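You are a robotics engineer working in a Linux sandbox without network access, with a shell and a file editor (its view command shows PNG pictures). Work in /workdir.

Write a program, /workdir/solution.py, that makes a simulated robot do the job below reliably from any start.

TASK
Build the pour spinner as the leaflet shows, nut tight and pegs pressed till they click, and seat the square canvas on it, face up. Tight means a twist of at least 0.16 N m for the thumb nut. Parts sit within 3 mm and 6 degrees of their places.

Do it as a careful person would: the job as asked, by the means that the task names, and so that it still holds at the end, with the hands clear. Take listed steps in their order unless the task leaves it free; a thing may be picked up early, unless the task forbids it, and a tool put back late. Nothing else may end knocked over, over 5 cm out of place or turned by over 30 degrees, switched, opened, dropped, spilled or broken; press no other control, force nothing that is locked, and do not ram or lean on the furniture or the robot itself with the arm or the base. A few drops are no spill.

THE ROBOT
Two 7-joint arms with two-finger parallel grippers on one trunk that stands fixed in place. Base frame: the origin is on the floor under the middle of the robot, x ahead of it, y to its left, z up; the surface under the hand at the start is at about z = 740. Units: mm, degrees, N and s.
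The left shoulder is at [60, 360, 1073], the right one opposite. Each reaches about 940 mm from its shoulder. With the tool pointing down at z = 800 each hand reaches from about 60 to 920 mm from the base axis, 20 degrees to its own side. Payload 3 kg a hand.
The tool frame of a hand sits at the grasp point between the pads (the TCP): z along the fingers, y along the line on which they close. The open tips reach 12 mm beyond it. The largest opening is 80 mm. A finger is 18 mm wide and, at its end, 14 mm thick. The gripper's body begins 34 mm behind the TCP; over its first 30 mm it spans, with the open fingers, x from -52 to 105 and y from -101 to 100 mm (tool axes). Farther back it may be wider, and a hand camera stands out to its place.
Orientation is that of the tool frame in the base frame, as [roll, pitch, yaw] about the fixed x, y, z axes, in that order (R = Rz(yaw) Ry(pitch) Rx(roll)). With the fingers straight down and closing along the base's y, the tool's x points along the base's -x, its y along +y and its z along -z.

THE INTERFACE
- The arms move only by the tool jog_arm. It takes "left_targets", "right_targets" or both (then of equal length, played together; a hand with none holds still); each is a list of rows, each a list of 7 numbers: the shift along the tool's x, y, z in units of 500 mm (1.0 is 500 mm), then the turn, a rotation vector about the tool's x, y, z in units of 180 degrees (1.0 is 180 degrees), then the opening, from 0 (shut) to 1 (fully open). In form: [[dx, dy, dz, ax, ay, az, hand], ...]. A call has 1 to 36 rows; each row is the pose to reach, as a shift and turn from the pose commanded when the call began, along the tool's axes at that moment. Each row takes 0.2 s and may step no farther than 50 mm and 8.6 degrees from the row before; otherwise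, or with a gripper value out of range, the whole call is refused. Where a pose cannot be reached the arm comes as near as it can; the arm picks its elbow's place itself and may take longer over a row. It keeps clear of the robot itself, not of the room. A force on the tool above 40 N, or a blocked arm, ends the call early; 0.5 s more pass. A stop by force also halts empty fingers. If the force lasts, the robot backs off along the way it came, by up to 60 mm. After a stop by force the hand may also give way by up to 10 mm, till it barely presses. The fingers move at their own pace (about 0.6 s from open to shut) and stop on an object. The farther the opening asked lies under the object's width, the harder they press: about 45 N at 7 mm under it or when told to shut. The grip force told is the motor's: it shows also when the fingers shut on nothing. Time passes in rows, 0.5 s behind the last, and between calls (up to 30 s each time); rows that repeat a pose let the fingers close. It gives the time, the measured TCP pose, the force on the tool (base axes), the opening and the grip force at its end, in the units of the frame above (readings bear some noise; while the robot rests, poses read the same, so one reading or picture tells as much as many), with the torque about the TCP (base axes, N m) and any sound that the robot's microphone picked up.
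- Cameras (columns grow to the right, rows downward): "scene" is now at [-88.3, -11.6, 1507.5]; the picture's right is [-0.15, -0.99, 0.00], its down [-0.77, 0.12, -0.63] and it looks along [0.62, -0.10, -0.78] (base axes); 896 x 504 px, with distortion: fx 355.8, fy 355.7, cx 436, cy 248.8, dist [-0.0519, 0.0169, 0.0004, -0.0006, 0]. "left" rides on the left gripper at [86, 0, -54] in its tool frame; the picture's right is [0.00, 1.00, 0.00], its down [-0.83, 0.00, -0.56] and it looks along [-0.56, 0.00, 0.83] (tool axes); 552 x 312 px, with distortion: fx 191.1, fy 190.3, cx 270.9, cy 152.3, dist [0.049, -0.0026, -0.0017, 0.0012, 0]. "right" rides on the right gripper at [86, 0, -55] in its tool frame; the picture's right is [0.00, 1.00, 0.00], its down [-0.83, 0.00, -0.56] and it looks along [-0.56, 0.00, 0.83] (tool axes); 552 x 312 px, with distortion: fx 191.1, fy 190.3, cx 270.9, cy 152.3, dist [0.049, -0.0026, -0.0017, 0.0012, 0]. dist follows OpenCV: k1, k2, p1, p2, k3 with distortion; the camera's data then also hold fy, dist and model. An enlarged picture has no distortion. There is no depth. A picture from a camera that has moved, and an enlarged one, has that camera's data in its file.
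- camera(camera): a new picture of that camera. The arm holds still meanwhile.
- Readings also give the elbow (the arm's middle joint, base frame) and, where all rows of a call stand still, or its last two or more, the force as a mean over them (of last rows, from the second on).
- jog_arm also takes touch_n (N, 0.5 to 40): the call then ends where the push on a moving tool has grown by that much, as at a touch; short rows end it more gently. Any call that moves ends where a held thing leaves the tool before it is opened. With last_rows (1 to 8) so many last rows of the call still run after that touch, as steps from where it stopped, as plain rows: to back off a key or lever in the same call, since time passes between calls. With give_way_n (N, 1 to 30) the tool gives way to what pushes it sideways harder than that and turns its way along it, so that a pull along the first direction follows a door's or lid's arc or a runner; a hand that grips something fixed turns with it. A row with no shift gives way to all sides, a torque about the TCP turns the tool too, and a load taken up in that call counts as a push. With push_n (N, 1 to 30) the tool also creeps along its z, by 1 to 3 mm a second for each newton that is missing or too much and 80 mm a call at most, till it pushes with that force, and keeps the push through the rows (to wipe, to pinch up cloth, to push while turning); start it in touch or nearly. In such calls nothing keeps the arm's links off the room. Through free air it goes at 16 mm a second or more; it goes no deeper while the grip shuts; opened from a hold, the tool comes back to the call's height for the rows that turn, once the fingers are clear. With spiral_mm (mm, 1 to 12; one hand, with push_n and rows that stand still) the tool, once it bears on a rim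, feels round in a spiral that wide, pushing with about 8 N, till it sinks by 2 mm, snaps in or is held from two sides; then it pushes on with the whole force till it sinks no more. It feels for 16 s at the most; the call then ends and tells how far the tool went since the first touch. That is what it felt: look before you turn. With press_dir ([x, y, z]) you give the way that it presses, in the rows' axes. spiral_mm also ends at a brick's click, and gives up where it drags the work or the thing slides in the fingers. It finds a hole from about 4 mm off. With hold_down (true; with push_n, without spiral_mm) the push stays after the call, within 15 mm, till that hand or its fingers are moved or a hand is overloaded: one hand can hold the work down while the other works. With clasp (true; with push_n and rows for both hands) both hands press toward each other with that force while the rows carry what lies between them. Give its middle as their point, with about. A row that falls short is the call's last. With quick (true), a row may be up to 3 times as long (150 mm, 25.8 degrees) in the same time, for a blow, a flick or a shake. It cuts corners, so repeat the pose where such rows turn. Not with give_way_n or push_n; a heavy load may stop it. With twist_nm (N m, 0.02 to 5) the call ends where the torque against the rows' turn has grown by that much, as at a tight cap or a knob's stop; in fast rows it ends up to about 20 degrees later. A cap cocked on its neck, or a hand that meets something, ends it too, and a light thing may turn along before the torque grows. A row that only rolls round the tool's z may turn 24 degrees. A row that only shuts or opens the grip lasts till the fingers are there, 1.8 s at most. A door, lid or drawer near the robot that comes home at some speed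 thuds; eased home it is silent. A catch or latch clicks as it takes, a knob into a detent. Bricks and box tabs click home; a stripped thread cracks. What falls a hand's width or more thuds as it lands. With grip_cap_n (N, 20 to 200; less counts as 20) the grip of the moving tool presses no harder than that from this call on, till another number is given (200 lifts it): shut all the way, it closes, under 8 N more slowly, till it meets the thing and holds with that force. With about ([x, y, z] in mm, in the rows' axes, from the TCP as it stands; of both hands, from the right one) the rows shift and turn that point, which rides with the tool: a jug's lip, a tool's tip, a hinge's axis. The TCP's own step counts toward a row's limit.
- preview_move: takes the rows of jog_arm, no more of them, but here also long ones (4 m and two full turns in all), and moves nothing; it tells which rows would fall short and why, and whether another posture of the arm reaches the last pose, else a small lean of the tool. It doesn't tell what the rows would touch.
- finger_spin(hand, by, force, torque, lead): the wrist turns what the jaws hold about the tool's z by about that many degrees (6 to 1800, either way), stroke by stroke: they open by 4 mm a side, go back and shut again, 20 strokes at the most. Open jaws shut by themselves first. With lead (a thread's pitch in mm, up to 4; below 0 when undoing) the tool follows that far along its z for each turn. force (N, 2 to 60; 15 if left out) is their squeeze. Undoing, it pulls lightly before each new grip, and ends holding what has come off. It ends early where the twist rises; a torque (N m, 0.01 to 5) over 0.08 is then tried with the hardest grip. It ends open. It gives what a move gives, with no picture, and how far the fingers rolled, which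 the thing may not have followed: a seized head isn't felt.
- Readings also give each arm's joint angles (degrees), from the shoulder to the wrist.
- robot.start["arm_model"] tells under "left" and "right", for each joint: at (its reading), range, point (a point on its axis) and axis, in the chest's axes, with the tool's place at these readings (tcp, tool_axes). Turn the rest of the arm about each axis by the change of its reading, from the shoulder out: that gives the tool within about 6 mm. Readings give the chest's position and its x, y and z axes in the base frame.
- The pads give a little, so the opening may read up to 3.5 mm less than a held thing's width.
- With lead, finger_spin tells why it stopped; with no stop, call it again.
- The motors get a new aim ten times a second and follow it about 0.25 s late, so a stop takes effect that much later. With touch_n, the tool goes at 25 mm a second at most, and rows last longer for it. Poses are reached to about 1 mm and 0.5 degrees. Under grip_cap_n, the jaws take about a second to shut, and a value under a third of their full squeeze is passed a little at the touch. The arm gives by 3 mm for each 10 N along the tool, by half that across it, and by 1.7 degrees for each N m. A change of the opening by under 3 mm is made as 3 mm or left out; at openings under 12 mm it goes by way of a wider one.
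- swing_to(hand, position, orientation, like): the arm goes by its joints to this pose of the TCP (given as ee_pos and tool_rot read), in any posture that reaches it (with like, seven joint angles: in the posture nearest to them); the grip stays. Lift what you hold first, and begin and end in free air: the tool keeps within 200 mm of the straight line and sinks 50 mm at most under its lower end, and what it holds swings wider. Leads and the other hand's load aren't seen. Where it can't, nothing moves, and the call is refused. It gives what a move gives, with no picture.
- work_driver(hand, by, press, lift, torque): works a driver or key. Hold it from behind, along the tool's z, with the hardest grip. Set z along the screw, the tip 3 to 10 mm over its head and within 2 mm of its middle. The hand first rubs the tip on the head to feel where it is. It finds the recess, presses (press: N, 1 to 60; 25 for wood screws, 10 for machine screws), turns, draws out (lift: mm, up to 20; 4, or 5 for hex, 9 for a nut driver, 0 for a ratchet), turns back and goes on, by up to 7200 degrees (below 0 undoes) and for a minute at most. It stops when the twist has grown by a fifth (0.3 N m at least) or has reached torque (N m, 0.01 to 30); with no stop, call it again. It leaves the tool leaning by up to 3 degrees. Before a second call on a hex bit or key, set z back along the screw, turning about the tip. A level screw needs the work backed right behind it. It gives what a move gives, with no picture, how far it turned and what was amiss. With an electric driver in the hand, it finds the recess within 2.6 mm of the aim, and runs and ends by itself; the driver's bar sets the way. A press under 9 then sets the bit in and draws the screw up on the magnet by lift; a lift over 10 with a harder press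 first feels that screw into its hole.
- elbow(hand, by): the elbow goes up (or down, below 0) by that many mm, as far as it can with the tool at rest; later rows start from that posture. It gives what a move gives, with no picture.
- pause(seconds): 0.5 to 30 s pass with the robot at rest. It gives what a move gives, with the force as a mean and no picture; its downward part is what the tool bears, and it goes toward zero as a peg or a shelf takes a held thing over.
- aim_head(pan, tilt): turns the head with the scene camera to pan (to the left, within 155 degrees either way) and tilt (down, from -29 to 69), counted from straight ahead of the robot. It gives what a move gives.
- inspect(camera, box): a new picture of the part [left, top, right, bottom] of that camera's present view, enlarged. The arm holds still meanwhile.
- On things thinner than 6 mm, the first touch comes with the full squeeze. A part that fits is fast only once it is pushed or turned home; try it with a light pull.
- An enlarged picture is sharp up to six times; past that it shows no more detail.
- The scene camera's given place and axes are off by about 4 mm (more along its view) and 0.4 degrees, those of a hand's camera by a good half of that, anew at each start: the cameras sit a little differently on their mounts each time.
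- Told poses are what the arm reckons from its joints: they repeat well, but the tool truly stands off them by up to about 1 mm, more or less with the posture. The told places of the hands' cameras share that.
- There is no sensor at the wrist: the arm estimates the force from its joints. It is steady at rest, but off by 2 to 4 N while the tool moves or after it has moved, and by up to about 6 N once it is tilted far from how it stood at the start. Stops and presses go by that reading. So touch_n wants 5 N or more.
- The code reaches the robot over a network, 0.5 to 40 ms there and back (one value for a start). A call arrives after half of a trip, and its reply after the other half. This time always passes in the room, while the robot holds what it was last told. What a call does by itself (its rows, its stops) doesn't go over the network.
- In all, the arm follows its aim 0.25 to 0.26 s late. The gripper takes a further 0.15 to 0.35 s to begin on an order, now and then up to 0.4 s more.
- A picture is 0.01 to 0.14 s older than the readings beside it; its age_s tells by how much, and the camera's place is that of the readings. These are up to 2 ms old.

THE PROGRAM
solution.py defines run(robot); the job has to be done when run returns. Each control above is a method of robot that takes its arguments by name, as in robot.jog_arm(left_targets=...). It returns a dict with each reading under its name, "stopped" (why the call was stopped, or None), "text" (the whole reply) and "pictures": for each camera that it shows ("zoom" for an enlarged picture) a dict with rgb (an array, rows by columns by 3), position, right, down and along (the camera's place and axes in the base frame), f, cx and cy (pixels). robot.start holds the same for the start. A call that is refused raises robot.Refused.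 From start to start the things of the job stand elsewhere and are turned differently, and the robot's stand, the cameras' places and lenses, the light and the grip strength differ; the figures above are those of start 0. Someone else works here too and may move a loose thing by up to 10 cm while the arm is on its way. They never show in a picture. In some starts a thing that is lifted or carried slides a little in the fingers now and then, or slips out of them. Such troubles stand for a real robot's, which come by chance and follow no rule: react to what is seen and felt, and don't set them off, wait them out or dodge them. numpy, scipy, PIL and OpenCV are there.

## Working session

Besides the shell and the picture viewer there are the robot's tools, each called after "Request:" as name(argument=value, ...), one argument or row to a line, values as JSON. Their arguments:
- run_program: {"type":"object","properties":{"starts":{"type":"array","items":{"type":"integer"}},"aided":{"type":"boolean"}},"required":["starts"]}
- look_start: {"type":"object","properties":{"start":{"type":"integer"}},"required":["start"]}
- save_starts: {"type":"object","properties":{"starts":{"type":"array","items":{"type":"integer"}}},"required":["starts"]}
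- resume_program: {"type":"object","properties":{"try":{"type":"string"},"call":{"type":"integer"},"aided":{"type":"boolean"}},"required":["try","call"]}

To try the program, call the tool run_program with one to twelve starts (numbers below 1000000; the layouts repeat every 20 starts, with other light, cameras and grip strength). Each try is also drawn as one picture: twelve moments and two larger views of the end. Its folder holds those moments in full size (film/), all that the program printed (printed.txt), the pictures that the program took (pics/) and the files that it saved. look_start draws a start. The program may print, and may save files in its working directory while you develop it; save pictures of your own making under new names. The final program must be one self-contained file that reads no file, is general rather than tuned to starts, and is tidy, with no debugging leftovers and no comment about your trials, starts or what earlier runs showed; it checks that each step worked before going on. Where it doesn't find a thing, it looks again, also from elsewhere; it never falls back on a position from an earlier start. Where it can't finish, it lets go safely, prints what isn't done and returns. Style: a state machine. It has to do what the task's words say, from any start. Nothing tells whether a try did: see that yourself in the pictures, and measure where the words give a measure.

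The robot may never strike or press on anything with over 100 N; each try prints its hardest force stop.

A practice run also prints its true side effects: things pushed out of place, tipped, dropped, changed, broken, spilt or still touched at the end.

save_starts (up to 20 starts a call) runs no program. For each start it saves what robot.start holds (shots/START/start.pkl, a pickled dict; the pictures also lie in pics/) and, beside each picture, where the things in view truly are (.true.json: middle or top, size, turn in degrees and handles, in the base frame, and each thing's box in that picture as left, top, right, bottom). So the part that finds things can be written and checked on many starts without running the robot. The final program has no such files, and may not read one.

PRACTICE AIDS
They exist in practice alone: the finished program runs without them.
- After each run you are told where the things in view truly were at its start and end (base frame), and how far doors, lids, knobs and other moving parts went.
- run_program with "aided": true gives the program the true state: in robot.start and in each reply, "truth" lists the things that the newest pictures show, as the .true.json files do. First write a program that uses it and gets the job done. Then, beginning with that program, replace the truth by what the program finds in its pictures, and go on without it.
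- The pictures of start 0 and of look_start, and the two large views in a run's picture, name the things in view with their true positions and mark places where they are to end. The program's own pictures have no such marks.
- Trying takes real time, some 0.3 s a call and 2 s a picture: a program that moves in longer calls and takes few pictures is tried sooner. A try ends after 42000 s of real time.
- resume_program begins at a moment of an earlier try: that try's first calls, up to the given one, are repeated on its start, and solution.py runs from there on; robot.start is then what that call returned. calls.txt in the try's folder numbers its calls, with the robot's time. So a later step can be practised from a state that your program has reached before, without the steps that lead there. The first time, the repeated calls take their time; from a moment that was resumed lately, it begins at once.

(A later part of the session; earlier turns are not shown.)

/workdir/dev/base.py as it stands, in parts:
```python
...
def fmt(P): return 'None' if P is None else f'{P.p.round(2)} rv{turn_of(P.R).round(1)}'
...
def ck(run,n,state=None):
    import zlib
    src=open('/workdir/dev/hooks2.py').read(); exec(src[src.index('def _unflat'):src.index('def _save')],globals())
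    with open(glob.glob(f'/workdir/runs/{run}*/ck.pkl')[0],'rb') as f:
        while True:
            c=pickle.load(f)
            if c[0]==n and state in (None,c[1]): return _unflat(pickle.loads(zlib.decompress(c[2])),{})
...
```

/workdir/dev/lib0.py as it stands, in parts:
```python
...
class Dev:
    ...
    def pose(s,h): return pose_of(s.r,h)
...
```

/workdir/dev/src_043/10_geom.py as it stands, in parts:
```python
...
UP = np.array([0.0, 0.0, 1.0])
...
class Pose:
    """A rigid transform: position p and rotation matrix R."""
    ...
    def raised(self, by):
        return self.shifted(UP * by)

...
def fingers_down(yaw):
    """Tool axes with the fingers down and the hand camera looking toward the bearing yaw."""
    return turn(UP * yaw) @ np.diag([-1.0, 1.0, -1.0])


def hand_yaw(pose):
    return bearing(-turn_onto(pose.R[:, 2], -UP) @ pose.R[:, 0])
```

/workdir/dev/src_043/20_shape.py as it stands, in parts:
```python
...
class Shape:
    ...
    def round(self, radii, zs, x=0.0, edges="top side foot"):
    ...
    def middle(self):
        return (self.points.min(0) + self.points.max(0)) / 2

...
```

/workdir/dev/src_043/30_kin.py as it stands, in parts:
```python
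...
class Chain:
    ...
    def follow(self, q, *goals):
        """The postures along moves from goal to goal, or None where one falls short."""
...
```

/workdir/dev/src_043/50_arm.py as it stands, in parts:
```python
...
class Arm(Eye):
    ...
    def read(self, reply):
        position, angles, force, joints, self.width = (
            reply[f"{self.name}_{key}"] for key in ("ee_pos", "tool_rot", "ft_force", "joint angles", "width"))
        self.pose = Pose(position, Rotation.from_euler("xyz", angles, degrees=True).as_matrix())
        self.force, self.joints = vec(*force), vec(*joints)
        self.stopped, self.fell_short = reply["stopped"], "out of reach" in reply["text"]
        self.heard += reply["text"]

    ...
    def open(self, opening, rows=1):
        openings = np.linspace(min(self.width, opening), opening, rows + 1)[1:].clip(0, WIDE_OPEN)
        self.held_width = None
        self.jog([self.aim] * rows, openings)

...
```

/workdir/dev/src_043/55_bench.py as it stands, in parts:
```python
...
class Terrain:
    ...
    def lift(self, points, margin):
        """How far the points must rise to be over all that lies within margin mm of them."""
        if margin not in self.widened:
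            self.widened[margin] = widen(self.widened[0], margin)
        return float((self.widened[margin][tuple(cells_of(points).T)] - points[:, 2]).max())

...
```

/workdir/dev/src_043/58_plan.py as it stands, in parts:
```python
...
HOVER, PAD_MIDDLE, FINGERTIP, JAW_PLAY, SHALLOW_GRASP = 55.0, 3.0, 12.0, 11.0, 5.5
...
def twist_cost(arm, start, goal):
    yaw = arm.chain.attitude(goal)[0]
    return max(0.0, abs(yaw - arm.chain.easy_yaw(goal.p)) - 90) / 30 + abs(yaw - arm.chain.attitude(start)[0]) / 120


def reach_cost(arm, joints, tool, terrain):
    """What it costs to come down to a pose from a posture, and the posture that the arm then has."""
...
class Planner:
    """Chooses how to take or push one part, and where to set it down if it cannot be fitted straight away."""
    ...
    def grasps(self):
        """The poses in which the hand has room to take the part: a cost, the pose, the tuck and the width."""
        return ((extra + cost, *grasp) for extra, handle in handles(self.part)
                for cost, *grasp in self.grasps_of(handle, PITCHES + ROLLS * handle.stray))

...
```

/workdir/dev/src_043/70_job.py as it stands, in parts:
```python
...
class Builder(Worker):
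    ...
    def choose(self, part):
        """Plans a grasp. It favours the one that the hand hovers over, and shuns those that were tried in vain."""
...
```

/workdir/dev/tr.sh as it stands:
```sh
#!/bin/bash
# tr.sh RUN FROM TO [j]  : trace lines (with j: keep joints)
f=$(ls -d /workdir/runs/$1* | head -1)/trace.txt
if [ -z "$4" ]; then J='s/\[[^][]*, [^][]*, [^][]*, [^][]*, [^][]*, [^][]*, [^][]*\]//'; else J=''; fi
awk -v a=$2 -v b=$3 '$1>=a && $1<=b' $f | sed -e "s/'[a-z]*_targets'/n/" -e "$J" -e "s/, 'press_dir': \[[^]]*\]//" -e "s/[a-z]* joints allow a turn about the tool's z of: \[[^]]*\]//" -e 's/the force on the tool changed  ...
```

```bash
cd /workdir && sh dev/tr.sh 043_start221 282 294 | cut -c1-200; sh dev/tr.sh 043_start221 304 328 | cut -c1-160; cat dev/base.py | head -60; cat src/55_bench.py
```

```text
282 628.9 jog r {n: 9} [457.4,8.5,808.8] [179.9,-0.3,-80.1] [-0.2,-1.8,1.9] 35.0 0.1 
283 629.9 pause r {seconds: 0.5} [457.3,8.6,808.9] [179.9,-0.3,-80.1] [-0.3,-1.7,2.2] 35.0 0.0 
284 None inspect r {camera: right,box: [188,114,353,208]} 
285 632.0 jog r {n: 3} [457.6,7.9,786.5] [-179.9,0.1,-75.1] [0.0,-1.0,2.1] 35.0 0.0 
286 634.2 jog r {n: 8,touch_n: 8} [458.1,8.6,754.1] [-179.9,0.1,-75.1] [-0.8,0.0,2.7] 35.0 0.1 
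287 636.1 jog r {n: 5} [458.0,8.6,754.1] [-179.9,0.1,-75.1] [-0.9,0.0,2.7] 24.0 33.1 
288 637.2 jog r {n: 3} [457.8,7.8,810.0] [-179.9,0.1,-75.1] [-1.9,-0.4,-0.4] 24.0 32.4 
289 639.7 jog r {n: 14} [514.2,-127.1,854.3] [-179.7,0.4,-114.4] [-2.3,-1.2,1.5] 0.0 25.5 | heard: thud | stopped in row 10 (right hand): the held thing left the tool; the commanded pose is now the me
290 640.8 jog r {n: 1} [514.2,-127.5,854.5] [-179.7,0.4,-114.4] [-2.3,-1.3,1.3] 4.1 0.1 
291 641.9 pause r {seconds: 0.5} [514.2,-127.5,854.5] [-179.7,0.4,-114.4] [-2.3,-1.2,1.4] 4.1 0.1 
292 643.8 jog r {n: 7,touch_n: 12} [514.1,-127.4,887.6] [-179.7,0.4,-114.4] [-1.5,-1.2,0.4] 4.1 0.1 
293 644.6 jog r {n: 1} [514.2,-127.3,887.6] [-179.7,0.4,-114.4] [-1.4,-1.1,0.4] 4.1 0.1 
294 647.3 jog r {n: 11} [585.0,-139.8,919.8] [-179.9,-15.1,179.9] [-2.2,-1.5,2.2] 79.9 0.0 
304 669.9 jog r {n: 16} [487.8,-90.5,810.8] [179.9,31.8,179.7] [2.0,0.0,1.9] 34.7 0.0 
305 670.9 pause r {seconds: 0.5} [487.8,-90.6,810.8] [180.0,31.8,179.8] [2.0,-0.1,1.9] 34.7 0.1 
306 None inspect r {camera: right,box: [171,72,374,187]} 
307 673.3 jog r {n: 3} [491.0,-88.1,789.3] [179.9,24.1,179.7] [0.7,-1.6,2.2] 34.7 0.0 
308 675.5 jog r {n: 8,touch_n: 8} [491.1,-88.0,757.1] [179.9,24.1,179.8] [-0.5,-1.2,1.2] 34.7 0.0 
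309 677.2 jog r {n: 5} [491.1,-88.0,757.2] [179.9,24.1,179.8] [-0.5,-1.3,1.2] 23.1 32.4 
310 678.3 jog r {n: 3} [490.8,-88.1,811.6] [-180.0,24.1,179.8] [-1.0,-1.0,0.5] 23.1 32.9 
311 684.7 jog r {n: 7} [457.2,6.2,783.6] [-180.0,24.0,-179.9] [-0.4,-1.2,2.5] 23.1 32.3 
312 685.8 pause r {seconds: 0.5} [457.5,6.4,783.5] [-180.0,24.0,-179.8] [-0.1,-1.1,2.6] 23.1 32.2 
313 688.1 jog r {n: 9,touch_n: 6} [457.7,5.8,757.4] [-180.0,24.0,-179.8] [-0.6,-1.0,2.9] 23.1 32.8 
314 689.9 jog r {n: 3} [456.7,5.9,757.5] [180.0,24.0,179.6] [-0.9,-0.9,2.7] 45.2 0.0 
315 691.0 jog r {n: 3} [457.1,6.2,812.5] [180.0,24.0,179.7] [0.0,-1.2,0.9] 45.2 0.0 
316 694.5 jog r {n: 3} [457.6,6.2,812.5] [-180.0,24.0,-179.9] [0.0,-1.0,1.2] 35.2 0.0 
317 695.6 pause r {seconds: 0.5} [457.6,6.2,812.5] [-180.0,24.0,-179.9] [0.0,-1.0,1.2] 35.2 0.1 
318 None inspect r {camera: right,box: [175,79,365,187]} 
319 698.2 jog r {n: 3} [457.4,5.1,788.6] [-180.0,24.0,-179.9] [0.5,-1.1,1.9] 35.2 0.2 
320 700.3 jog r {n: 8,touch_n: 8} [457.6,5.4,756.7] [-180.0,24.0,-179.9] [1.0,-0.7,3.8] 35.2 0.1 
321 702.0 jog r {n: 6} [457.6,5.4,756.7] [-180.0,24.0,-179.9] [1.0,-0.7,3.8] 23.1 33.3 
322 703.2 jog r {n: 3} [457.7,5.8,812.1] [-180.0,24.0,-179.8] [0.5,0.1,2.1] 23.1 32.7 
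323 708.9 jog r {n: 4} [457.0,5.3,782.6] [-180.0,24.0,-179.8] [-0.1,0.5,3.6] 23.1 33.3 
324 710.0 pause r {seconds: 0.5} [456.9,5.3,782.9] [-180.0,24.0,-179.9] [-0.2,0.4,3.6] 23.1 32.2 
325 712.3 jog r {n: 9,touch_n: 6} [457.0,5.2,757.0] [-180.0,24.0,-179.9] [0.2,-1.0,1.9] 23.1 33.0 
326 714.2 jog r {n: 3} [456.0,5.2,756.9] [-180.0,24.0,-179.9] [0.0,-1.2,1.6] 45.2 0.2 
327 715.4 jog r {n: 3} [456.7,5.2,812.1] [180.0,24.1,-179.8] [-0.3,-2.2,2.4] 45.2 0.0 
328 718.7 jog r {n: 3} [457.4,5.2,811.9] [-180.0,24.0,-179.9] [-0.2,-1.6,3.3] 35.2 0.1 
import glob, pickle, json, sys, time
for _f in sorted(glob.glob('/workdir/src/*.py')): exec(compile(open(_f).read(),_f,'exec'))
np.set_printoptions(precision=2,suppress=True,linewidth=170)
def truth(s):
    seen={}
    for f in glob.glob(f'/workdir/shots/{s%20}/pics/*.true.json'):
        for t in json.load(open(f))['things']: seen[(t['name'],tuple(t['centre']))]=t
    return list(seen.values())
def grid(ims,cols,f='/workdir/pics/m.png'):
    h=max(i.shape[0] for i in ims); w=max(i.shape[1] for i in ims)
    ims=[cv2.copyMakeBorder(np.ascontiguousarray(i if i.ndim==3 else np.dstack([i]*3)).astype(np.uint8),0,h-i.shape[0],0,w-i.shape[1],0) for i in ims]
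    while len(ims)%cols: ims.append(ims[0]*0)
    cv2.imwrite(f,np.vstack([np.hstack(ims[i:i+cols]) for i in range(0,len(ims),cols)])[...,::-1])
def calls(run):
    out=[]
    with open(glob.glob(f'/workdir/runs/{run}*/calls.pkl')[0],'rb') as f:
        while True:
            try: out.append(pickle.load(f))
            except EOFError: return out
def fmt(P): return 'None' if P is None else f'{P.p.round(2)} rv{turn_of(P.R).round(1)}'
class _R: pass
def hand_views(run,mount,side='right',start=None):
    C=calls(run); r=_R(); r.start=start or C[0][2]; A=Arm(r,side); A.mount=Pose(mount,A.mount.R); out={}
    for n,(name,kw,rep) in enumerate(C):
        if isinstance(rep,str) or n==0: continue
        if side+'_ee_pos' in rep: A.read(rep)
        if kw.get('camera')==side:
            v=A.view_of(list(rep['pictures'].values())[0]); v.tool=A.pose; v.w=A.width; out[n]=v
    return out
def draw(v,*items,z=1.5):
    im=cv2.resize(v.rgb,None,fx=z,fy=z,interpolation=cv2.INTER_CUBIC)
    for (sh,P),c in zip(items,[(0,255,0),(255,0,255),(255,255,0),(0,255,255)]*4):
        pts=P(sh.outline(P.inv()(v.pose.p))[0]); pts=pts[~v.cover.hides(pts,v.pose.p,-.8)]
        for u in (v.project(pts)+.5)*z-.5:
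            if 0<=u[0]<im.shape[1]-1 and 0<=u[1]<im.shape[0]-1: im[int(round(u[1])),int(round(u[0]))]=c
    return im
def hmap(H,z=1): return cv2.resize(cv2.applyColorMap((np.sqrt(np.clip(H/270,0,1))*255).astype(np.uint8)[::-1,::-1].copy(),cv2.COLORMAP_TURBO)[...,::-1],None,fx=z,fy=z,interpolation=0)
def ck(run,n,state=None):
    import zlib
    src=open('/workdir/dev/hooks2.py').read(); exec(src[src.index('def _unflat'):src.index('def _save')],globals())
    with open(glob.glob(f'/workdir/runs/{run}*/ck.pkl')[0],'rb') as f:
        while True:
            c=pickle.load(f)
            if c[0]==n and state in (None,c[1]): return _unflat(pickle.loads(zlib.decompress(c[2])),{})
def cks(run):
    import zlib
    src=open('/workdir/dev/hooks2.py').read(); exec(src[src.index('def _unflat'):src.index('def _save')],globals())
    with open(glob.glob(f'/workdir/runs/{run}*/ck.pkl')[0],'rb') as f:
        while True:
            try: c=pickle.load(f)
            except EOFError: return
            yield c[0],c[1],(lambda c=c:_unflat(pickle.loads(zlib.decompress(c[2])),{}))
def runs(*pats): return [d.split('/')[-1] for p in pats for d in sorted(glob.glob(f'/workdir/runs/{p}*'))]

# ------------------------------------------------------------------ what stands on the bench

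TERRAIN_CELL = PLAN_CELL / 2

# Where the spinner's parts are looked for, from the base. Another kit lies farther to the left.
AREA_START, AREA_END = vec(-380, -620, 0), vec(200, 380, 120)

# What it costs a plan to have no more than so many mm of room round the hand.
ROOM_COSTS = {22: 0.0, 14: 0.5, 8: 2.0, 4: 6.0, 2: 14.0}


class Thing:
    """A stray part lies askew or in a tight place, and has to be laid out in the open before it is fitted."""

    def __init__(self, kind, pose, stray=False):
        self.kind, self.shape, self.pose, self.stray = kind, SHAPES[kind], pose, stray

    @property
    def corners(self):
        return self.pose(self.shape.corners)

    @property
    def middle(self):
        return self.pose(self.shape.middle)


def shape_of(things, frame=Pose()):
    """Several things as one shape in a frame."""
    shape = Shape()
    for thing in things:
        shape.add(thing.shape, frame.inv() @ thing.pose)
    return shape


def cells_of(points):
    last = (PLAN_END - PLAN_START) / TERRAIN_CELL - 1
    return np.clip(np.round((points[:, :2] - PLAN_START) / TERRAIN_CELL), 0, last).astype(np.int32)


def widen(heights, margin):
    side = 2 * round(margin / TERRAIN_CELL) + 1
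    return cv2.dilate(heights, cv2.getStructuringElement(cv2.MORPH_ELLIPSE, (side, side)))


def heights_with(heights, things):
    for thing in things:
        for corners in map(thing.pose, thing.shape.hulls):
            outline = cv2.convexHull(np.ascontiguousarray(cells_of(corners)[:, ::-1]))
            heights = np.maximum(heights, cv2.fillConvexPoly(np.zeros_like(heights), outline, corners[:, 2].max()))
    return heights


class Terrain:
    """A map of the heights to keep above."""

    def __init__(self, heights):
        self.widened = {0: heights}

    def lift(self, points, margin):
        """How far the points must rise to be over all that lies within margin mm of them."""
        if margin not in self.widened:
            self.widened[margin] = widen(self.widened[0], margin)
        return float((self.widened[margin][tuple(cells_of(points).T)] - points[:, 2]).max())

    def crowding(self, points):
        margins = takewhile(lambda margin: self.lift(points, margin) <= 0, sorted(ROOM_COSTS))
        return min(map(ROOM_COSTS.get, margins), default=math.inf)


class Bench:
    """The base, the parts fitted to it, the loose parts and all else that is in the way."""

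    def __init__(self, base):
        self.base, self.rest, self.leaflet = Thing("base", base), None, None
        self.z = base.p[2]
        self.grid = plan_grid(self.z, TERRAIN_CELL)
        self.clutter = np.float32(self.grid[..., 2])
        self.fitted, self.loose = [], []

    @property
    def fixtures(self):
        return [thing for thing in (self.base, self.rest) if thing]

    @property
    def cross(self):
        return [thing for thing in self.fitted if thing.kind in ARMS]

    def stock(self, kind):
        return [thing for thing in self.loose if thing.kind == kind]

    def set_clutter(self, carved):
        """Keeps those carved heights that no known thing accounts for, and adds the leaflet's slope.

        The map's left edge stands for all that may lie beyond it.
        """
        heights = cv2.resize(carved, self.clutter.shape[::-1], interpolation=cv2.INTER_NEAREST)
        known = widen(heights_with(np.zeros_like(heights), self.fixtures + self.loose), 14) > 0
        depth, across, _ = np.moveaxis(self.leaflet.pose.inv()(self.grid), -1, 0)
        heights[(depth > -12) & (np.abs(across) < LEAFLET_HALF_WIDTH + 20)] = 0
        heights[self.grid[..., 0] < self.base.pose.p[0] - 270] = 0
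        count, labels = cv2.connectedComponents(np.uint8(heights > 0))
        explained, unexplained = (np.bincount(labels[(heights > 20) & cells], minlength=count)
                                  for cells in (known, ~known))
        foreign = unexplained > np.maximum(40, 0.3 * explained)
        heights = np.where(foreign[labels] & ~known, np.maximum(heights, 25), 0)
        board = (depth > -1) & (np.abs(across) < LEAFLET_HALF_WIDTH + 6)
        heights[board] = np.minimum(5 + depth[board] / math.tan(math.radians(LEAFLET_LEAN)), TALLEST)
        heights[:, -1] = TALLEST
        self.clutter = np.float32(self.z + heights)

    def lookalikes(self, kind):
        """The known things that a picture could mistake for a further part of a kind."""
        return shape_of([self.leaflet] + [thing for thing in self.fitted + self.loose
                                          if thing.kind == kind or {thing.kind, kind} <= set(GREY_KINDS)])

    def vacant(self, points):
        """Which of the points lie in the work area, and in nothing that is known to be there."""
        offsets = points - self.base.pose.p
        return (((offsets > AREA_START) & (offsets < AREA_END)).all(1)
                & (points[:, 2] > self.clutter[tuple(cells_of(points).T)])
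                & ~shape_of(self.fixtures + self.fitted + self.loose).contains(points, 2))

    def move_base(self, place):
        by = (place - self.base.pose.p) * (1, 1, 0)
        for thing in [self.base] + self.fitted:
            thing.pose = thing.pose.shifted(by)

    def rides(self, thing):
        """Whether a loose part lies up on the spinner."""
        offset = thing.middle - self.base.pose.p
        return thing.kind != "canvas" and offset[2] > SPINDLE_FOOT + 4 and norm(offset[:2]) < STUD_REACH + 15

    def spin(self, degrees):
        riders = [thing for thing in self.loose if self.rides(thing) and thing.middle[2] > self.z + SEATS["peg"]]
        for thing in self.fitted + riders:
            thing.pose = thing.pose.turned(turn(UP * degrees), self.base.pose.p)

    def terrain(self, without=None, also=()):
        things = [thing for thing in self.fixtures + self.fitted + self.loose if thing is not without]
        return Terrain(heights_with(self.clutter, things + list(also)))

    def ground(self, without):
        """The terrain less the cross and the canvas, under which a small part passes."""
        low = [thing for thing in self.loose if thing is not without and thing.kind != "canvas"]
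        return Terrain(heights_with(self.clutter, self.fixtures + low))

    def room(self, terrain):
        """Over each cell, how far it is to the nearest thing; below zero within a thing."""
        free = terrain.widened[0] < self.z + 1
        return TERRAIN_CELL * (ndimage.distance_transform_edt(free) - ndimage.distance_transform_edt(~free))

    def free_spots(self, terrain, shoulder):
        """The roomiest places, clear of the spinner, at a handy distance from a shoulder."""
        from_base, from_shoulder = (np.linalg.norm((self.grid - point)[..., :2], axis=2)
                                    for point in (self.base.pose.p, shoulder))
        merit = np.minimum(self.room(terrain), from_base - 125).clip(None, 85)
        merit -= 0.12 * np.abs(from_shoulder - 540) + 0.06 * from_base
        ahead, left, _ = np.moveaxis(self.grid - self.base.pose.p, -1, 0)
        merit[(ahead < -290) | (ahead > 60) | (left < -400) | (left > 260)] = -math.inf
        spots = []
        for _ in range(7):
            spots.append(self.grid.reshape(-1, 3)[merit.argmax()])
            merit[np.linalg.norm(self.grid - spots[-1], axis=2) < 70] = -math.inf
        return spots
```

```bash
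cd /workdir && cat > dev/h1.py <<'EOF'
exec(open('/workdir/dev/base.py').read())
for n,st in ((281,'approach'),(303,'approach'),(315,'approach'),(327,'approach')):
    b=ck('043_start221',n,st); arm=b.fitter; part=b.part
    print(n,fmt(part.pose),'joints',arm.joints,'failed',len(b.failed_grasps),[ (t.kind,t.middle.round().tolist()) for t in b.bench.loose])
    P=Planner(b.bench,part,arm); rows=[]
    for cost,g,tuck,w in P.grasps():
        if g.tilt>179: rows.append((round(hand_yaw(g)),round(cost,1),round(twist_cost(arm,arm.aim,g),1),round(reach_cost(arm,arm.joints,g,P.terrain)[0],1)))
    print(rows); p=b.choose(part); print('plan',p.cost,p.arm.name,fmt(p.grasp),fmt(p.release), [s.round().tolist()[:2] for s in P.spots])
EOF
python3 dev/h1.py; cat src/30_kin.py
```

```text
281 [457.72   8.64 740.27] rv[  0.    0.  -80.1] joints [ 82.4  46.4 -32.6 102.3 -11.   70.6 -41.5] failed 0 [('canvas', [644.0, -413.0, 783.0]), ('peg', [458.0, 9.0, 755.0]), ('peg', [493.0, -265.0, 752.0])]
[(-80, 0.0, np.float64(4.1), 0.0), (-65, 0.0, np.float64(3.5), 0.0), (-50, 0.0, np.float64(2.8), 0.0), (-35, 0.0, np.float64(2.2), 0.0), (-20, 0.0, np.float64(1.6), 0.0), (-5, 0.0, np.float64(1.0), 0.0), (10, 0.0, np.float64(0.8), 0.0), (25, 2.0, np.float64(0.6), 0.0), (40, 6.0, np.float64(0.5), 0.0), (55, 6.0, np.float64(0.4), 0.0), (70, 2.0, np.float64(0.3), 0.0), (85, 0.0, np.float64(0.1), 0.0), (100, 0.0, np.float64(0.0), 0.0), (115, 0.5, np.float64(0.1), 0.0), (160, 0.5, np.float64(0.5), 0.0), (175, 0.0, np.float64(0.6), 0.0), (-170, 0.0, np.float64(1.2), 0.0), (-155, 2.0, np.float64(1.8), 0.0), (-140, 6.0, np.float64(2.4), 0.0), (-125, 6.0, np.float64(3.0), 0.0), (-110, 2.0, np.float64(3.7), 3.2), (-95, 0.0, np.float64(4.3), inf)]
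plan 4.001060612081695 right [457.72   8.64 754.27] rv[ 137.8 -115.9    0. ] None [[458.0, 6.0], [406.0, 54.0], [418.0, -52.0], [350.0, 96.0], [514.0, 48.0], [366.0, -4.0], [462.0, 96.0]]
303 [489.89 -89.74 740.26] rv[ 0.  0. -0.] joints [-11.6 -34.4 -10.9 150.7  -7.   63.1 -17.7] failed 0 [('canvas', [644.0, -413.0, 783.0]), ('peg', [493.0, -265.0, 752.0]), ('peg', [490.0, -90.0, 755.0])]
[(150, 19.5, np.float64(1.2), 1.0), (-30, 14.0, np.float64(0.8), 1.0)]
plan 18.974369741719787 right [488.3  -89.74 757.02] rv[  0. 148.  -0.] [456.41   6.   757.32] rv[  0. 148.   0.] [[458.0, 6.0], [406.0, 54.0], [418.0, -52.0], [350.0, 96.0], [514.0, 48.0], [366.0, -4.0], [462.0, 96.0]]
315 [458.56   5.54 740.27] rv[0.  0.  0.2] joints [-101.1  -29.   144.3  136.9  -29.2    3.1   78.3] failed 0 [('canvas', [644.0, -413.0, 783.0]), ('peg', [493.0, -265.0, 752.0]), ('peg', [459.0, 6.0, 755.0])]
[(0, 0.0, np.float64(0.0), inf), (15, 0.5, np.float64(0.1), inf), (30, 14.0, np.float64(0.3), inf), (45, 6.0, np.float64(0.4), inf), (60, 14.0, np.float64(0.5), inf), (75, 2.0, np.float64(0.6), inf), (90, 0.0, np.float64(0.8), inf), (105, 0.0, np.float64(0.9), inf), (120, 2.0, np.float64(1.0), inf), (150, 14.0, np.float64(1.3), inf), (165, 0.0, np.float64(1.4), inf), (-180, 0.0, np.float64(1.6), inf), (-165, 0.5, np.float64(2.2), inf), (-150, 14.0, np.float64(2.8), inf), (-135, 6.0, np.float64(3.5), inf), (-120, 14.0, np.float64(4.1), inf), (-105, 2.0, np.float64(4.7), inf), (-90, 0.0, np.float64(3.7), inf), (-75, 0.0, np.float64(3.0), inf), (-60, 0.0, np.float64(2.4), inf), (-45, 0.0, np.float64(1.8), inf), (-30, 0.0, np.float64(1.2), inf), (-15, 0.0, np.float64(0.5), inf)]
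plan 11.769600210522695 right [457.34   5.54 756.69] rv[ -0.3 156.    0.1] [456.78   6.   756.99] rv[  0. 156.   0.] [[458.0, 6.0], [406.0, 54.0], [418.0, -52.0], [350.0, 96.0], [514.0, 48.0], [366.0, -4.0], [462.0, 96.0]]
327 [458.4    5.6  740.27] rv[0.  0.  0.1] joints [-100.8  -29.1  143.9  137.2  -28.8    2.6   77.6] failed 0 [('canvas', [644.0, -413.0, 783.0]), ('peg', [493.0, -265.0, 752.0]), ('peg', [458.0, 6.0, 755.0])]
[(0, 0.0, np.float64(0.0), inf), (15, 0.5, np.float64(0.1), inf), (30, 14.0, np.float64(0.3), inf), (45, 6.0, np.float64(0.4), inf), (75, 2.0, np.float64(0.6), inf), (90, 0.0, np.float64(0.8), inf), (105, 0.0, np.float64(0.9), inf), (120, 2.0, np.float64(1.0), inf), (150, 14.0, np.float64(1.3), inf), (165, 0.0, np.float64(1.4), inf), (-180, 0.0, np.float64(1.6), inf), (-165, 0.5, np.float64(2.2), inf), (-150, 14.0, np.float64(2.8), inf), (-135, 6.0, np.float64(3.5), inf), (-105, 2.0, np.float64(4.7), inf), (-90, 0.0, np.float64(3.7), inf), (-75, 0.0, np.float64(3.0), inf), (-60, 0.0, np.float64(2.4), inf), (-45, 0.0, np.float64(1.8), inf), (-30, 0.0, np.float64(1.2), inf), (-15, 0.0, np.float64(0.5), inf)]
plan 11.765552526848186 right [457.18   5.6  756.69] rv[ -0.1 156.    0. ] [456.78   6.   756.99] rv[  0. 156.   0.] [[458.0, 6.0], [406.0, 54.0], [418.0, -52.0], [350.0, 96.0], [514.0, 48.0], [366.0, -4.0], [462.0, 96.0]]
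# ------------------------------------------------------------------ kinematics

STRETCHED_ELBOW, TURNED_WRIST = 32.0, 115.0


class Chain:
    """The joints of one arm, from the robot's arm model."""

    def __init__(self, model, chest):
        self.zero = vec(*model["at"])
        self.low, self.high = np.array(model["range"], float).T
        self.points = chest(model["point"])
        self.axes = unit(model["axis"]) @ chest.R.T
        self.tool = chest @ Pose(model["tcp"], turn(turn_of(np.array(model["tool_axes"]).T)))
        self.shoulder = self.points[0]

    def forward(self, q):
        """The tool's pose, and a point and the axis of each joint."""
        R, p = np.eye(3), np.zeros(3)
        points, axes = np.empty((7, 3)), np.empty((7, 3))
        for k, (point, axis) in enumerate(zip(self.points, self.axes)):
            points[k], axes[k] = R @ point + p, R @ axis
            R = R @ turn(axis * (q[k] - self.zero[k]))
            p = points[k] - R @ point
        return Pose(p, R) @ self.tool, points, axes

    def slack(self, q):
        """Degrees left to the nearest joint end, to a stretched elbow or to a wrist that turns over."""
        return float(min((q - self.low).min(), (self.high - q).min(), q[3] - STRETCHED_ELBOW, TURNED_WRIST - abs(q[4])))

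    def easy_yaw(self, point):
        """The yaw of the hand, over a point, that leaves its last joint in the middle of its range."""
        return bearing(point - self.shoulder) + np.sign(self.axes[6, 2]) * (self.low[6] + self.high[6]) / 2

    def attitude(self, pose):
        """The hand's yaw, counted as its last joint can take it, and its lean as a rotation vector."""
        lean, easy = turn_onto(-UP, pose.R[:, 2]), self.easy_yaw(pose.p)
        return easy + wrap(hand_yaw(pose) - easy), turn_of(lean)

    def sweep(self, start, goal, step=30.0, swing=7.5):
        """Poses along a straight move that turns the way in which the wrist can."""
        (yaw, lean), (last_yaw, last_lean) = self.attitude(start), self.attitude(goal)
        count = max(1, norm(goal.p - start.p) / step, math.hypot(last_yaw - yaw, norm(last_lean - lean)) / swing)
        return [Pose(start.p + (goal.p - start.p) * share,
                     turn(lean + (last_lean - lean) * share) @ fingers_down(yaw + (last_yaw - yaw) * share))
                for share in np.linspace(0, 1, math.ceil(count) + 1)]

    def solve(self, pose, q, rounds=30):
        """The posture near q that reaches the pose, or None."""
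        q = np.array(q, float)
        for _ in range(rounds):
            tool, points, axes = self.forward(q)
            spin = cv2.Rodrigues(pose.R @ tool.R.T)[0].ravel()
            error = np.concatenate([(pose.p - tool.p) / 300, spin])
            if norm(error) < 1e-3:
                return q
            J = np.vstack([np.cross(axes, tool.p - points).T / 300, axes.T])
            step = np.degrees(J.T @ np.linalg.solve(J @ J.T + 1e-3 * np.eye(6), error))
            q = np.clip(q + step * min(1, 20 / np.abs(step).max()), self.low, self.high)
        return None

    def follow(self, q, *goals):
        """The postures along moves from goal to goal, or None where one falls short."""
        postures = [q]
        for start, goal in zip((self.forward(q)[0],) + goals, goals):
            for pose in self.sweep(start, goal, 80, 18)[1:]:
                postures.append(self.solve(pose, postures[-1], 12))
                if postures[-1] is None:
                    return None
        return postures[1:]
```

```bash
cd /workdir && cat > dev/h2.py <<'EOF'
exec(open('/workdir/dev/base.py').read())
b=ck('043_start221',315,'approach'); arm=b.fitter; part=b.part; ch=arm.chain
print(ch.low,ch.high,ch.zero)
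g=Pose(part.pose.p+UP*14,fingers_down(0))
for q0 in (arm.joints, ch.zero):
    ps=ch.follow(q0,g.raised(HOVER),g)
    print(None if ps is None else np.array(ps).round()[[0,len(ps)//3,len(ps)//2,-1]])
print('natural here',ch.follow(ch.zero,arm.aim)[-1].round())
EOF
python3 dev/h2.py; awk '$1>=298 && $1<=323' runs/043_start221/trace.txt | grep -v inspect | sed -E 's/^([0-9]+) ([0-9.]+) ([a-z_]+) ([rl]) \{[^}]*\} (\[[^]]*\]) (\[[^]]*\]) \[[^]]*\] [0-9.]+ [0-9.]+ (\[[^]]*\])(.*)/\1 \2 \3 \4 \5 \6 \7 \8/' | cut -c1-260 | sed 's/right joints allow a turn about the tool.s z of//'
```

```text
[-164.  -99. -164.    6. -164.  -33. -209.] [164.  99. 164. 174. 164. 179. 119.] [ -1.62 -26.73   2.94 157.77   1.78  48.99  -0.16]
None
[[  2. -21.   9. 158.   4.  43.   7.]
 [  7.  -3.  20. 152.   2.  32.  25.]
 [  9.   7.  23. 146.  -6.  28.  36.]
 [ 24.  35.  16. 126. -24.  23.  60.]]
natural here [ 15.  27.  26. 130. -81.  26. 111.]
299 654.2 jog_arm r [585.5, -140.2, 960.2] [-179.9, -15.0, 180.0] [57.5, 23.4, -40.3, 108.0, 20.6, 70.0, 7.9]  : [130.0, -220.0]
300 658.3 jog_arm r [391.6, -504.1, 1073.2] [-179.9, -0.1, 180.0] [30.3, -49.8, -46.5, 148.4, -35.3, 74.2, 7.1]  : [200.0, -240.0]
301 659.3 pause r [391.5, -504.1, 1073.1] [-179.9, -0.1, 180.0] [30.3, -49.8, -46.5, 148.4, -35.3, 74.2, 7.1]  
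302 662.0 swing_to r [391.6, -503.8, 1073.7] [-179.9, 0.2, -179.8] [-11.6, -34.4, -10.9, 150.7, -7.0, 63.1, -17.7]  
304 669.9 jog_arm r [487.8, -90.5, 810.8] [179.9, 31.8, 179.7] [-91.3, -38.1, 125.8, 146.6, -26.2, -16.4, 74.5]  : [130.0, -340.0]
305 670.9 pause r [487.8, -90.6, 810.8] [180.0, 31.8, 179.8] [-91.3, -38.1, 125.7, 146.6, -26.2, -16.4, 74.5]  
307 673.3 jog_arm r [491.0, -88.1, 789.3] [179.9, 24.1, 179.7] [-109.0, -32.5, 140.6, 142.4, -31.8, -9.2, 72.2]  : [140.0, -320.0]
308 675.5 jog_arm r [491.1, -88.0, 757.1] [179.9, 24.1, 179.8] [-110.0, -38.9, 142.3, 140.2, -30.0, -13.2, 73.3]  : [110.0, -340.0]
309 677.2 jog_arm r [491.1, -88.0, 757.2] [179.9, 24.1, 179.8] [-110.0, -38.9, 142.2, 140.3, -30.0, -13.2, 73.3]  : [110.0, -340.0]
310 678.3 jog_arm r [490.8, -88.1, 811.6] [-180.0, 24.1, 179.8] [-108.0, -27.8, 139.4, 143.7, -31.8, -6.0, 70.3]  : [140.0, -310.0]
311 684.7 jog_arm r [457.2, 6.2, 783.6] [-180.0, 24.0, -179.9] [-101.1, -34.4, 145.1, 135.9, -24.4, -0.8, 75.9]  : [120.0, -310.0]
312 685.8 pause r [457.5, 6.4, 783.5] [-180.0, 24.0, -179.8] [-101.1, -34.5, 145.1, 135.8, -24.4, -0.8, 75.9]  
313 688.1 jog_arm r [457.7, 5.8, 757.4] [-180.0, 24.0, -179.8] [-102.0, -39.1, 146.3, 134.3, -23.2, -3.7, 76.5]  : [120.0, -320.0]
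314 689.9 jog_arm r [456.7, 5.9, 757.5] [180.0, 24.0, 179.6] [-101.7, -39.1, 146.2, 134.4, -22.9, -3.4, 76.9]  : [120.0, -320.0]
315 691.0 jog_arm r [457.1, 6.2, 812.5] [180.0, 24.0, 179.7] [-101.1, -29.0, 144.3, 136.9, -29.2, 3.1, 78.3]  : [120.0, -310.0]
316 694.5 jog_arm r [457.6, 6.2, 812.5] [-180.0, 24.0, -179.9] [-101.3, -29.0, 144.3, 136.9, -29.3, 2.9, 77.9]  : [120.0, -310.0]
317 695.6 pause r [457.6, 6.2, 812.5] [-180.0, 24.0, -179.9] [-101.3, -29.0, 144.3, 136.9, -29.3, 2.9, 77.9]  
319 698.2 jog_arm r [457.4, 5.1, 788.6] [-180.0, 24.0, -179.9] [-101.8, -33.3, 145.0, 135.9, -28.2, -0.1, 78.6]  : [120.0, -310.0]
320 700.3 jog_arm r [457.6, 5.4, 756.7] [-180.0, 24.0, -179.9] [-102.5, -39.1, 146.2, 134.0, -26.6, -3.7, 79.4]  : [120.0, -320.0]
321 702.0 jog_arm r [457.6, 5.4, 756.7] [-180.0, 24.0, -179.9] [-102.5, -39.1, 146.2, 134.0, -26.6, -3.6, 79.4]  : [120.0, -320.0]
322 703.2 jog_arm r [457.7, 5.8, 812.1] [-180.0, 24.0, -179.8] [-100.5, -29.2, 143.9, 137.1, -27.2, 2.7, 76.2]  : [120.0, -310.0]
323 708.9 jog_arm r [457.0, 5.3, 782.6] [-180.0, 24.0, -179.8] [-101.3, -34.5, 145.0, 135.9, -25.7, -1.0, 77.0]  : [120.0, -320.0]
```

```bash
cd /workdir && cat > dev/h3.py <<'EOF'
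import glob,re,numpy as np
tot=0; bad={}
for f in sorted(glob.glob('/workdir/runs/0[34]*/trace.txt')):
    J=[]
    for l in open(f):
        m=re.match(r"(\d+) (\S+) (\w+) ([rl]) (\{.*?\}) \[(.*?)\] \[(.*?)\] \[(.*?)\] (\S+) (\S+) \[(.*?)\]",l)
        if m and m[4]=='r': J.append((int(m[1]),*eval(m[11])))
    J=np.array(J)
    if not len(J): continue
    tot+=1
    mir=np.abs(J[:,3])>90; wr=J[:,6]<8
    if mir.any() or wr.any(): print(f.split('/')[-2],len(J),'mirror',int(mir.sum()),J[mir,0][[0,-1]].astype(int) if mir.any() else '','J6<8',int(wr.sum()),'J1 range',J[:,1].min(),J[:,1].max())
print(tot)
EOF
python3 dev/h3.py
```

```text
030_start10 462 mirror 3 [51 53] J6<8 24 J1 range -144.0 114.4
030_start18 361 mirror 0  J6<8 12 J1 range -58.4 98.7
030_start19 1086 mirror 0  J6<8 29 J1 range -58.7 108.8
030_start30 396 mirror 0  J6<8 31 J1 range -26.9 107.5
030_start31 410 mirror 0  J6<8 17 J1 range -48.9 109.0
030_start32 415 mirror 0  J6<8 23 J1 range -95.3 67.0
030_start33 315 mirror 0  J6<8 10 J1 range -63.0 48.1
030_start34 309 mirror 0  J6<8 17 J1 range -41.8 87.6
030_start35 310 mirror 0  J6<8 20 J1 range -32.2 71.8
030_start36 394 mirror 0  J6<8 19 J1 range -55.1 97.4
032_start11 380 mirror 0  J6<8 16 J1 range -41.9 94.5
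032_start17 343 mirror 0  J6<8 19 J1 range -26.2 102.1
032_start19 507 mirror 2 [473 474] J6<8 48 J1 range -59.2 121.5
032_start37 345 mirror 0  J6<8 20 J1 range -18.6 103.5
032_start38 429 mirror 0  J6<8 20 J1 range -22.6 102.4
032_start51 373 mirror 0  J6<8 12 J1 range -46.4 86.7
033_start39 314 mirror 0  J6<8 14 J1 range -56.0 70.9
033_start50 342 mirror 0  J6<8 21 J1 range -26.4 94.3
033_start52 734 mirror 0  J6<8 8 J1 range -62.7 70.0
033_start53 350 mirror 0  J6<8 10 J1 range -54.9 54.2
033_start54 317 mirror 0  J6<8 24 J1 range -36.8 76.2
033_start55 320 mirror 0  J6<8 22 J1 range -28.7 72.1
033_start56 369 mirror 0  J6<8 21 J1 range -63.4 98.5
033_start57 342 mirror 0  J6<8 23 J1 range -22.7 102.3
033_start58 327 mirror 0  J6<8 30 J1 range -16.1 122.2
033_start59 336 mirror 0  J6<8 8 J1 range -25.9 107.1
033_start70 336 mirror 0  J6<8 20 J1 range -26.7 110.4
033_start71 342 mirror 98 [ 38 150] J6<8 12 J1 range -130.9 97.4
034_start52 95 mirror 0  J6<8 6 J1 range -48.3 68.3
035_start72 338 mirror 0  J6<8 17 J1 range -59.3 69.5
035_start73 614 mirror 0  J6<8 10 J1 range -46.8 81.3
035_start74 331 mirror 0  J6<8 16 J1 range -38.7 90.7
035_start75 310 mirror 0  J6<8 20 J1 range -30.8 72.4
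035_start76 328 mirror 0  J6<8 19 J1 range -62.9 96.1
035_start77 324 mirror 0  J6<8 20 J1 range -26.9 104.1
035_start78 430 mirror 4 [190 302] J6<8 13 J1 range -145.0 117.6
035_start79 330 mirror 0  J6<8 12 J1 range -57.1 68.3
035_start90 357 mirror 0  J6<8 18 J1 range -30.6 110.1
035_start91 444 mirror 0  J6<8 12 J1 range -46.6 102.1
035_start92 332 mirror 0  J6<8 21 J1 range -76.8 69.4
035_start93 584 mirror 0  J6<8 10 J1 range -47.7 82.7
036_start200 327 mirror 0  J6<8 12 J1 range -60.4 85.7
036_start201 304 mirror 0  J6<8 11 J1 range -61.9 61.9
036_start202 369 mirror 0  J6<8 24 J1 range -46.1 60.7
036_start203 375 mirror 0  J6<8 27 J1 range -47.4 107.5
036_start73 441 mirror 0  J6<8 10 J1 range -63.8 53.5
036_start93 344 mirror 0  J6<8 10 J1 range -57.0 66.0
036_start94 385 mirror 0  J6<8 34 J1 range -65.7 86.2
036_start95 341 mirror 0  J6<8 20 J1 range -54.4 72.2
036_start96 379 mirror 0  J6<8 25 J1 range -29.1 85.6
036_start97 325 mirror 0  J6<8 24 J1 range -20.5 102.1
036_start98 338 mirror 0  J6<8 28 J1 range -17.4 102.9
036_start99 305 mirror 0  J6<8 10 J1 range -26.0 92.0
039_start204 312 mirror 0  J6<8 11 J1 range -78.3 93.6
039_start205 320 mirror 0  J6<8 21 J1 range -49.1 76.9
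039_start206 341 mirror 0  J6<8 22 J1 range -36.0 92.9
039_start207 306 mirror 2 [77 78] J6<8 12 J1 range -142.9 88.4
039_start208 312 mirror 0  J6<8 19 J1 range -85.8 107.2
039_start209 384 mirror 0  J6<8 9 J1 range -50.5 77.1
039_start210 350 mirror 0  J6<8 20 J1 range -28.8 110.9
039_start211 377 mirror 0  J6<8 24 J1 range -41.0 96.4
039_start212 373 mirror 0  J6<8 19 J1 range -52.1 72.3
039_start213 355 mirror 0  J6<8 11 J1 range -31.9 94.3
039_start214 324 mirror 0  J6<8 24 J1 range -39.7 82.8
039_start215 387 mirror 0  J6<8 15 J1 range -58.2 75.4
043_start216 327 mirror 0  J6<8 19 J1 range -64.4 96.2
043_start217 340 mirror 0  J6<8 20 J1 range -26.6 104.9
043_start218 375 mirror 0  J6<8 17 J1 range -54.0 97.7
043_start219 312 mirror 2 [54 55] J6<8 13 J1 range -144.2 55.2
043_start220 309 mirror 0  J6<8 12 J1 range -60.8 85.7
043_start221 549 mirror 299 [304 629] J6<8 308 J1 range -140.4 82.4
043_start222 341 mirror 0  J6<8 18 J1 range -83.8 86.5
043_start223 330 mirror 0  J6<8 26 J1 range -47.6 107.9
043_start224 377 mirror 0  J6<8 13 J1 range -78.1 83.7
043_start225 289 mirror 0  J6<8 21 J1 range -49.6 76.7
043_start226 346 mirror 0  J6<8 27 J1 range -26.9 93.2
043_start227 342 mirror 0  J6<8 18 J1 range -60.8 84.8
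81
```

```bash
cd /workdir && cat > dev/gs2.py <<'EOF'
import glob,re,numpy as np
rows=[]
for f in sorted(glob.glob('/workdir/runs/0[234]*/trace.txt')):
    run=f.split('/')[-2]
    if run<'021': continue
    T={}
    for l in open(f):
        m=re.match(r"(\d+) (\S+) (\w+) ([rl]) (\{.*?\}) \[(.*?)\] \[(.*?)\] \[(.*?)\] (\S+) (\S+)",l)
        if m: T[int(m[1])]=(eval(m[6]),eval(m[7]),float(m[9]),float(m[10]),'passed its limit' in l,m[4])
    try: L=open(f.replace('trace','dev')).read().split('\n')
    except: continue
    g=None
    for i,l in enumerate(L):
        m=re.match(r"\[(\d+)\] == (\w+) (.*)",l)
        if m and m[2]=='grasp':
            g=None
            if m[3].startswith('peg'):
                n=int(m[1]); z=float(re.findall(r"[-\d.]+",m[3].split(']')[0])[-1])
                if n+4 in T and n+3 in T and n+2 in T and abs(T[n+2][1][1])<2 and z<745: g=dict(run=run,n=n+3,rel=T[n+2][0][2]-z,w=T[n+4][2],ff=T[n+4][3],stop=T[n+3][4],mg=None,lift=0); rows.append(g)
        if g and g['mg'] is None and 'measure_grip True' in l: g['mg']=float(re.findall(r"[-\d.]+",l.split('True')[1].split(']')[0])[2])
        if g and m and m[2]=='lift_off': g['lift']=1
        if g and m and m[2]=='refasten': g['re']=1
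R=[r for r in rows if r['mg'] is not None and r['w']>20]; print(len(rows),len(R))
print([ (r['run'],round(r['rel'],2),r['mg'],r['w'],r['ff']) for r in rows if r['stop']])
mg=np.array([r['mg'] for r in R]); w=np.array([r['w'] for r in R]); rel=np.array([r['rel'] for r in R]); lift=np.array([r['lift'] for r in R]); re_=np.array([r.get('re',0) for r in R])
print('rel',rel.mean().round(2),rel.std().round(2),'mg',mg.mean().round(2),mg.std().round(2))
for z in np.arange(12.4,16.5,.2):
    s=(mg>=z)&(mg<z+.2)
    if s.any(): print(f'{z:.1f} n={s.sum():3d} narrow={np.mean(w[s]<23.3):.2f} missed={lift[s].mean():.2f} refasten={re_[s].mean():.2f}')
EOF
python3 dev/gs2.py; sh dev/tr.sh 043_start225 160 300 | grep "n: [56]} " | cut -c1-120 | head
```

```text
630 576
[('027_start126', 14.04, None, 0.0, 22.5), ('039_start215', 13.82, 14.21, 23.2, 29.7), ('043_start225', 13.85, 13.85, 23.1, 41.3)]
rel 13.98 0.35 mg 14.06 0.65
12.4 n=  1 narrow=0.00 missed=0.00 refasten=0.00
12.8 n=  3 narrow=0.00 missed=0.00 refasten=0.00
13.0 n=  5 narrow=0.00 missed=0.00 refasten=0.00
13.2 n= 24 narrow=0.00 missed=0.17 refasten=0.04
13.4 n= 47 narrow=0.00 missed=0.13 refasten=0.00
13.6 n= 81 narrow=0.19 missed=0.15 refasten=0.00
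13.8 n=126 narrow=0.29 missed=0.13 refasten=0.01
14.0 n=131 narrow=0.51 missed=0.12 refasten=0.04
14.2 n= 79 narrow=0.67 missed=0.11 refasten=0.03
14.4 n= 41 narrow=0.76 missed=0.07 refasten=0.00
14.6 n= 14 narrow=0.93 missed=0.14 refasten=0.00
14.8 n=  2 narrow=0.50 missed=0.00 refasten=0.00
15.0 n=  3 narrow=1.00 missed=0.00 refasten=0.00
15.2 n=  1 narrow=0.00 missed=0.00 refasten=0.00
15.4 n=  2 narrow=1.00 missed=0.50 refasten=0.00
15.6 n=  2 narrow=1.00 missed=0.00 refasten=0.00
16.0 n=  1 narrow=1.00 missed=0.00 refasten=0.00
16.4 n=  1 narrow=1.00 missed=0.00 refasten=0.00
160 416.3 jog r {n: 5} [437.8,31.0,754.9] [180.0,-0.1,-179.9] [1.1,1.7,0.7] 22.8 40.6 
170 432.5 jog r {n: 5,touch_n: 6} [773.4,-77.1,824.9] [-179.7,0.0,-134.8] [1.1,1.4,3.0] 22.8 41.1 
190 458.8 jog r {n: 5} [521.0,-206.6,757.7] [-179.8,31.8,-92.5] [-1.0,1.8,-0.3] 22.8 40.8 
194 466.9 jog r {n: 9,touch_n: 6} [434.7,35.5,757.5] [-179.8,-46.9,-99.9] [-1.0,-0.3,-0.4] 22.8 41.3 
202 480.6 jog r {n: 5} [433.8,29.1,754.8] [-179.8,0.0,-104.8] [1.1,0.7,-1.3] 23.4 20.0 | stops so far: 1,the hardest at 
214 501.4 jog r {n: 5,touch_n: 6} [646.5,-77.9,824.0] [-180.0,0.1,-44.7] [0.3,4.0,0.5] 23.1 41.1 | stops so far: 1,the h
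221 509.6 jog r {n: 6} [647.2,-79.3,823.6] [179.9,-0.2,-44.8] [1.3,1.9,-2.4] 23.1 41.2 | stops so far: 1,the hardest at 
233 526.8 jog r {n: 6} [498.4,-122.9,757.7] [-180.0,23.9,-129.7] [0.4,0.2,-0.7] 22.8 42.2 | stops so far: 1,the hardest 
237 534.5 jog r {n: 9,touch_n: 6} [435.6,35.0,758.1] [179.7,-47.3,-119.7] [-0.4,0.4,-0.8] 22.8 41.4 | stops so far: 1,th
245 548.9 jog r {n: 5} [433.7,32.5,755.4] [-179.9,0.2,-119.9] [2.6,1.0,0.0] 22.8 41.9 | stops so far: 1,the hardest at 4
```

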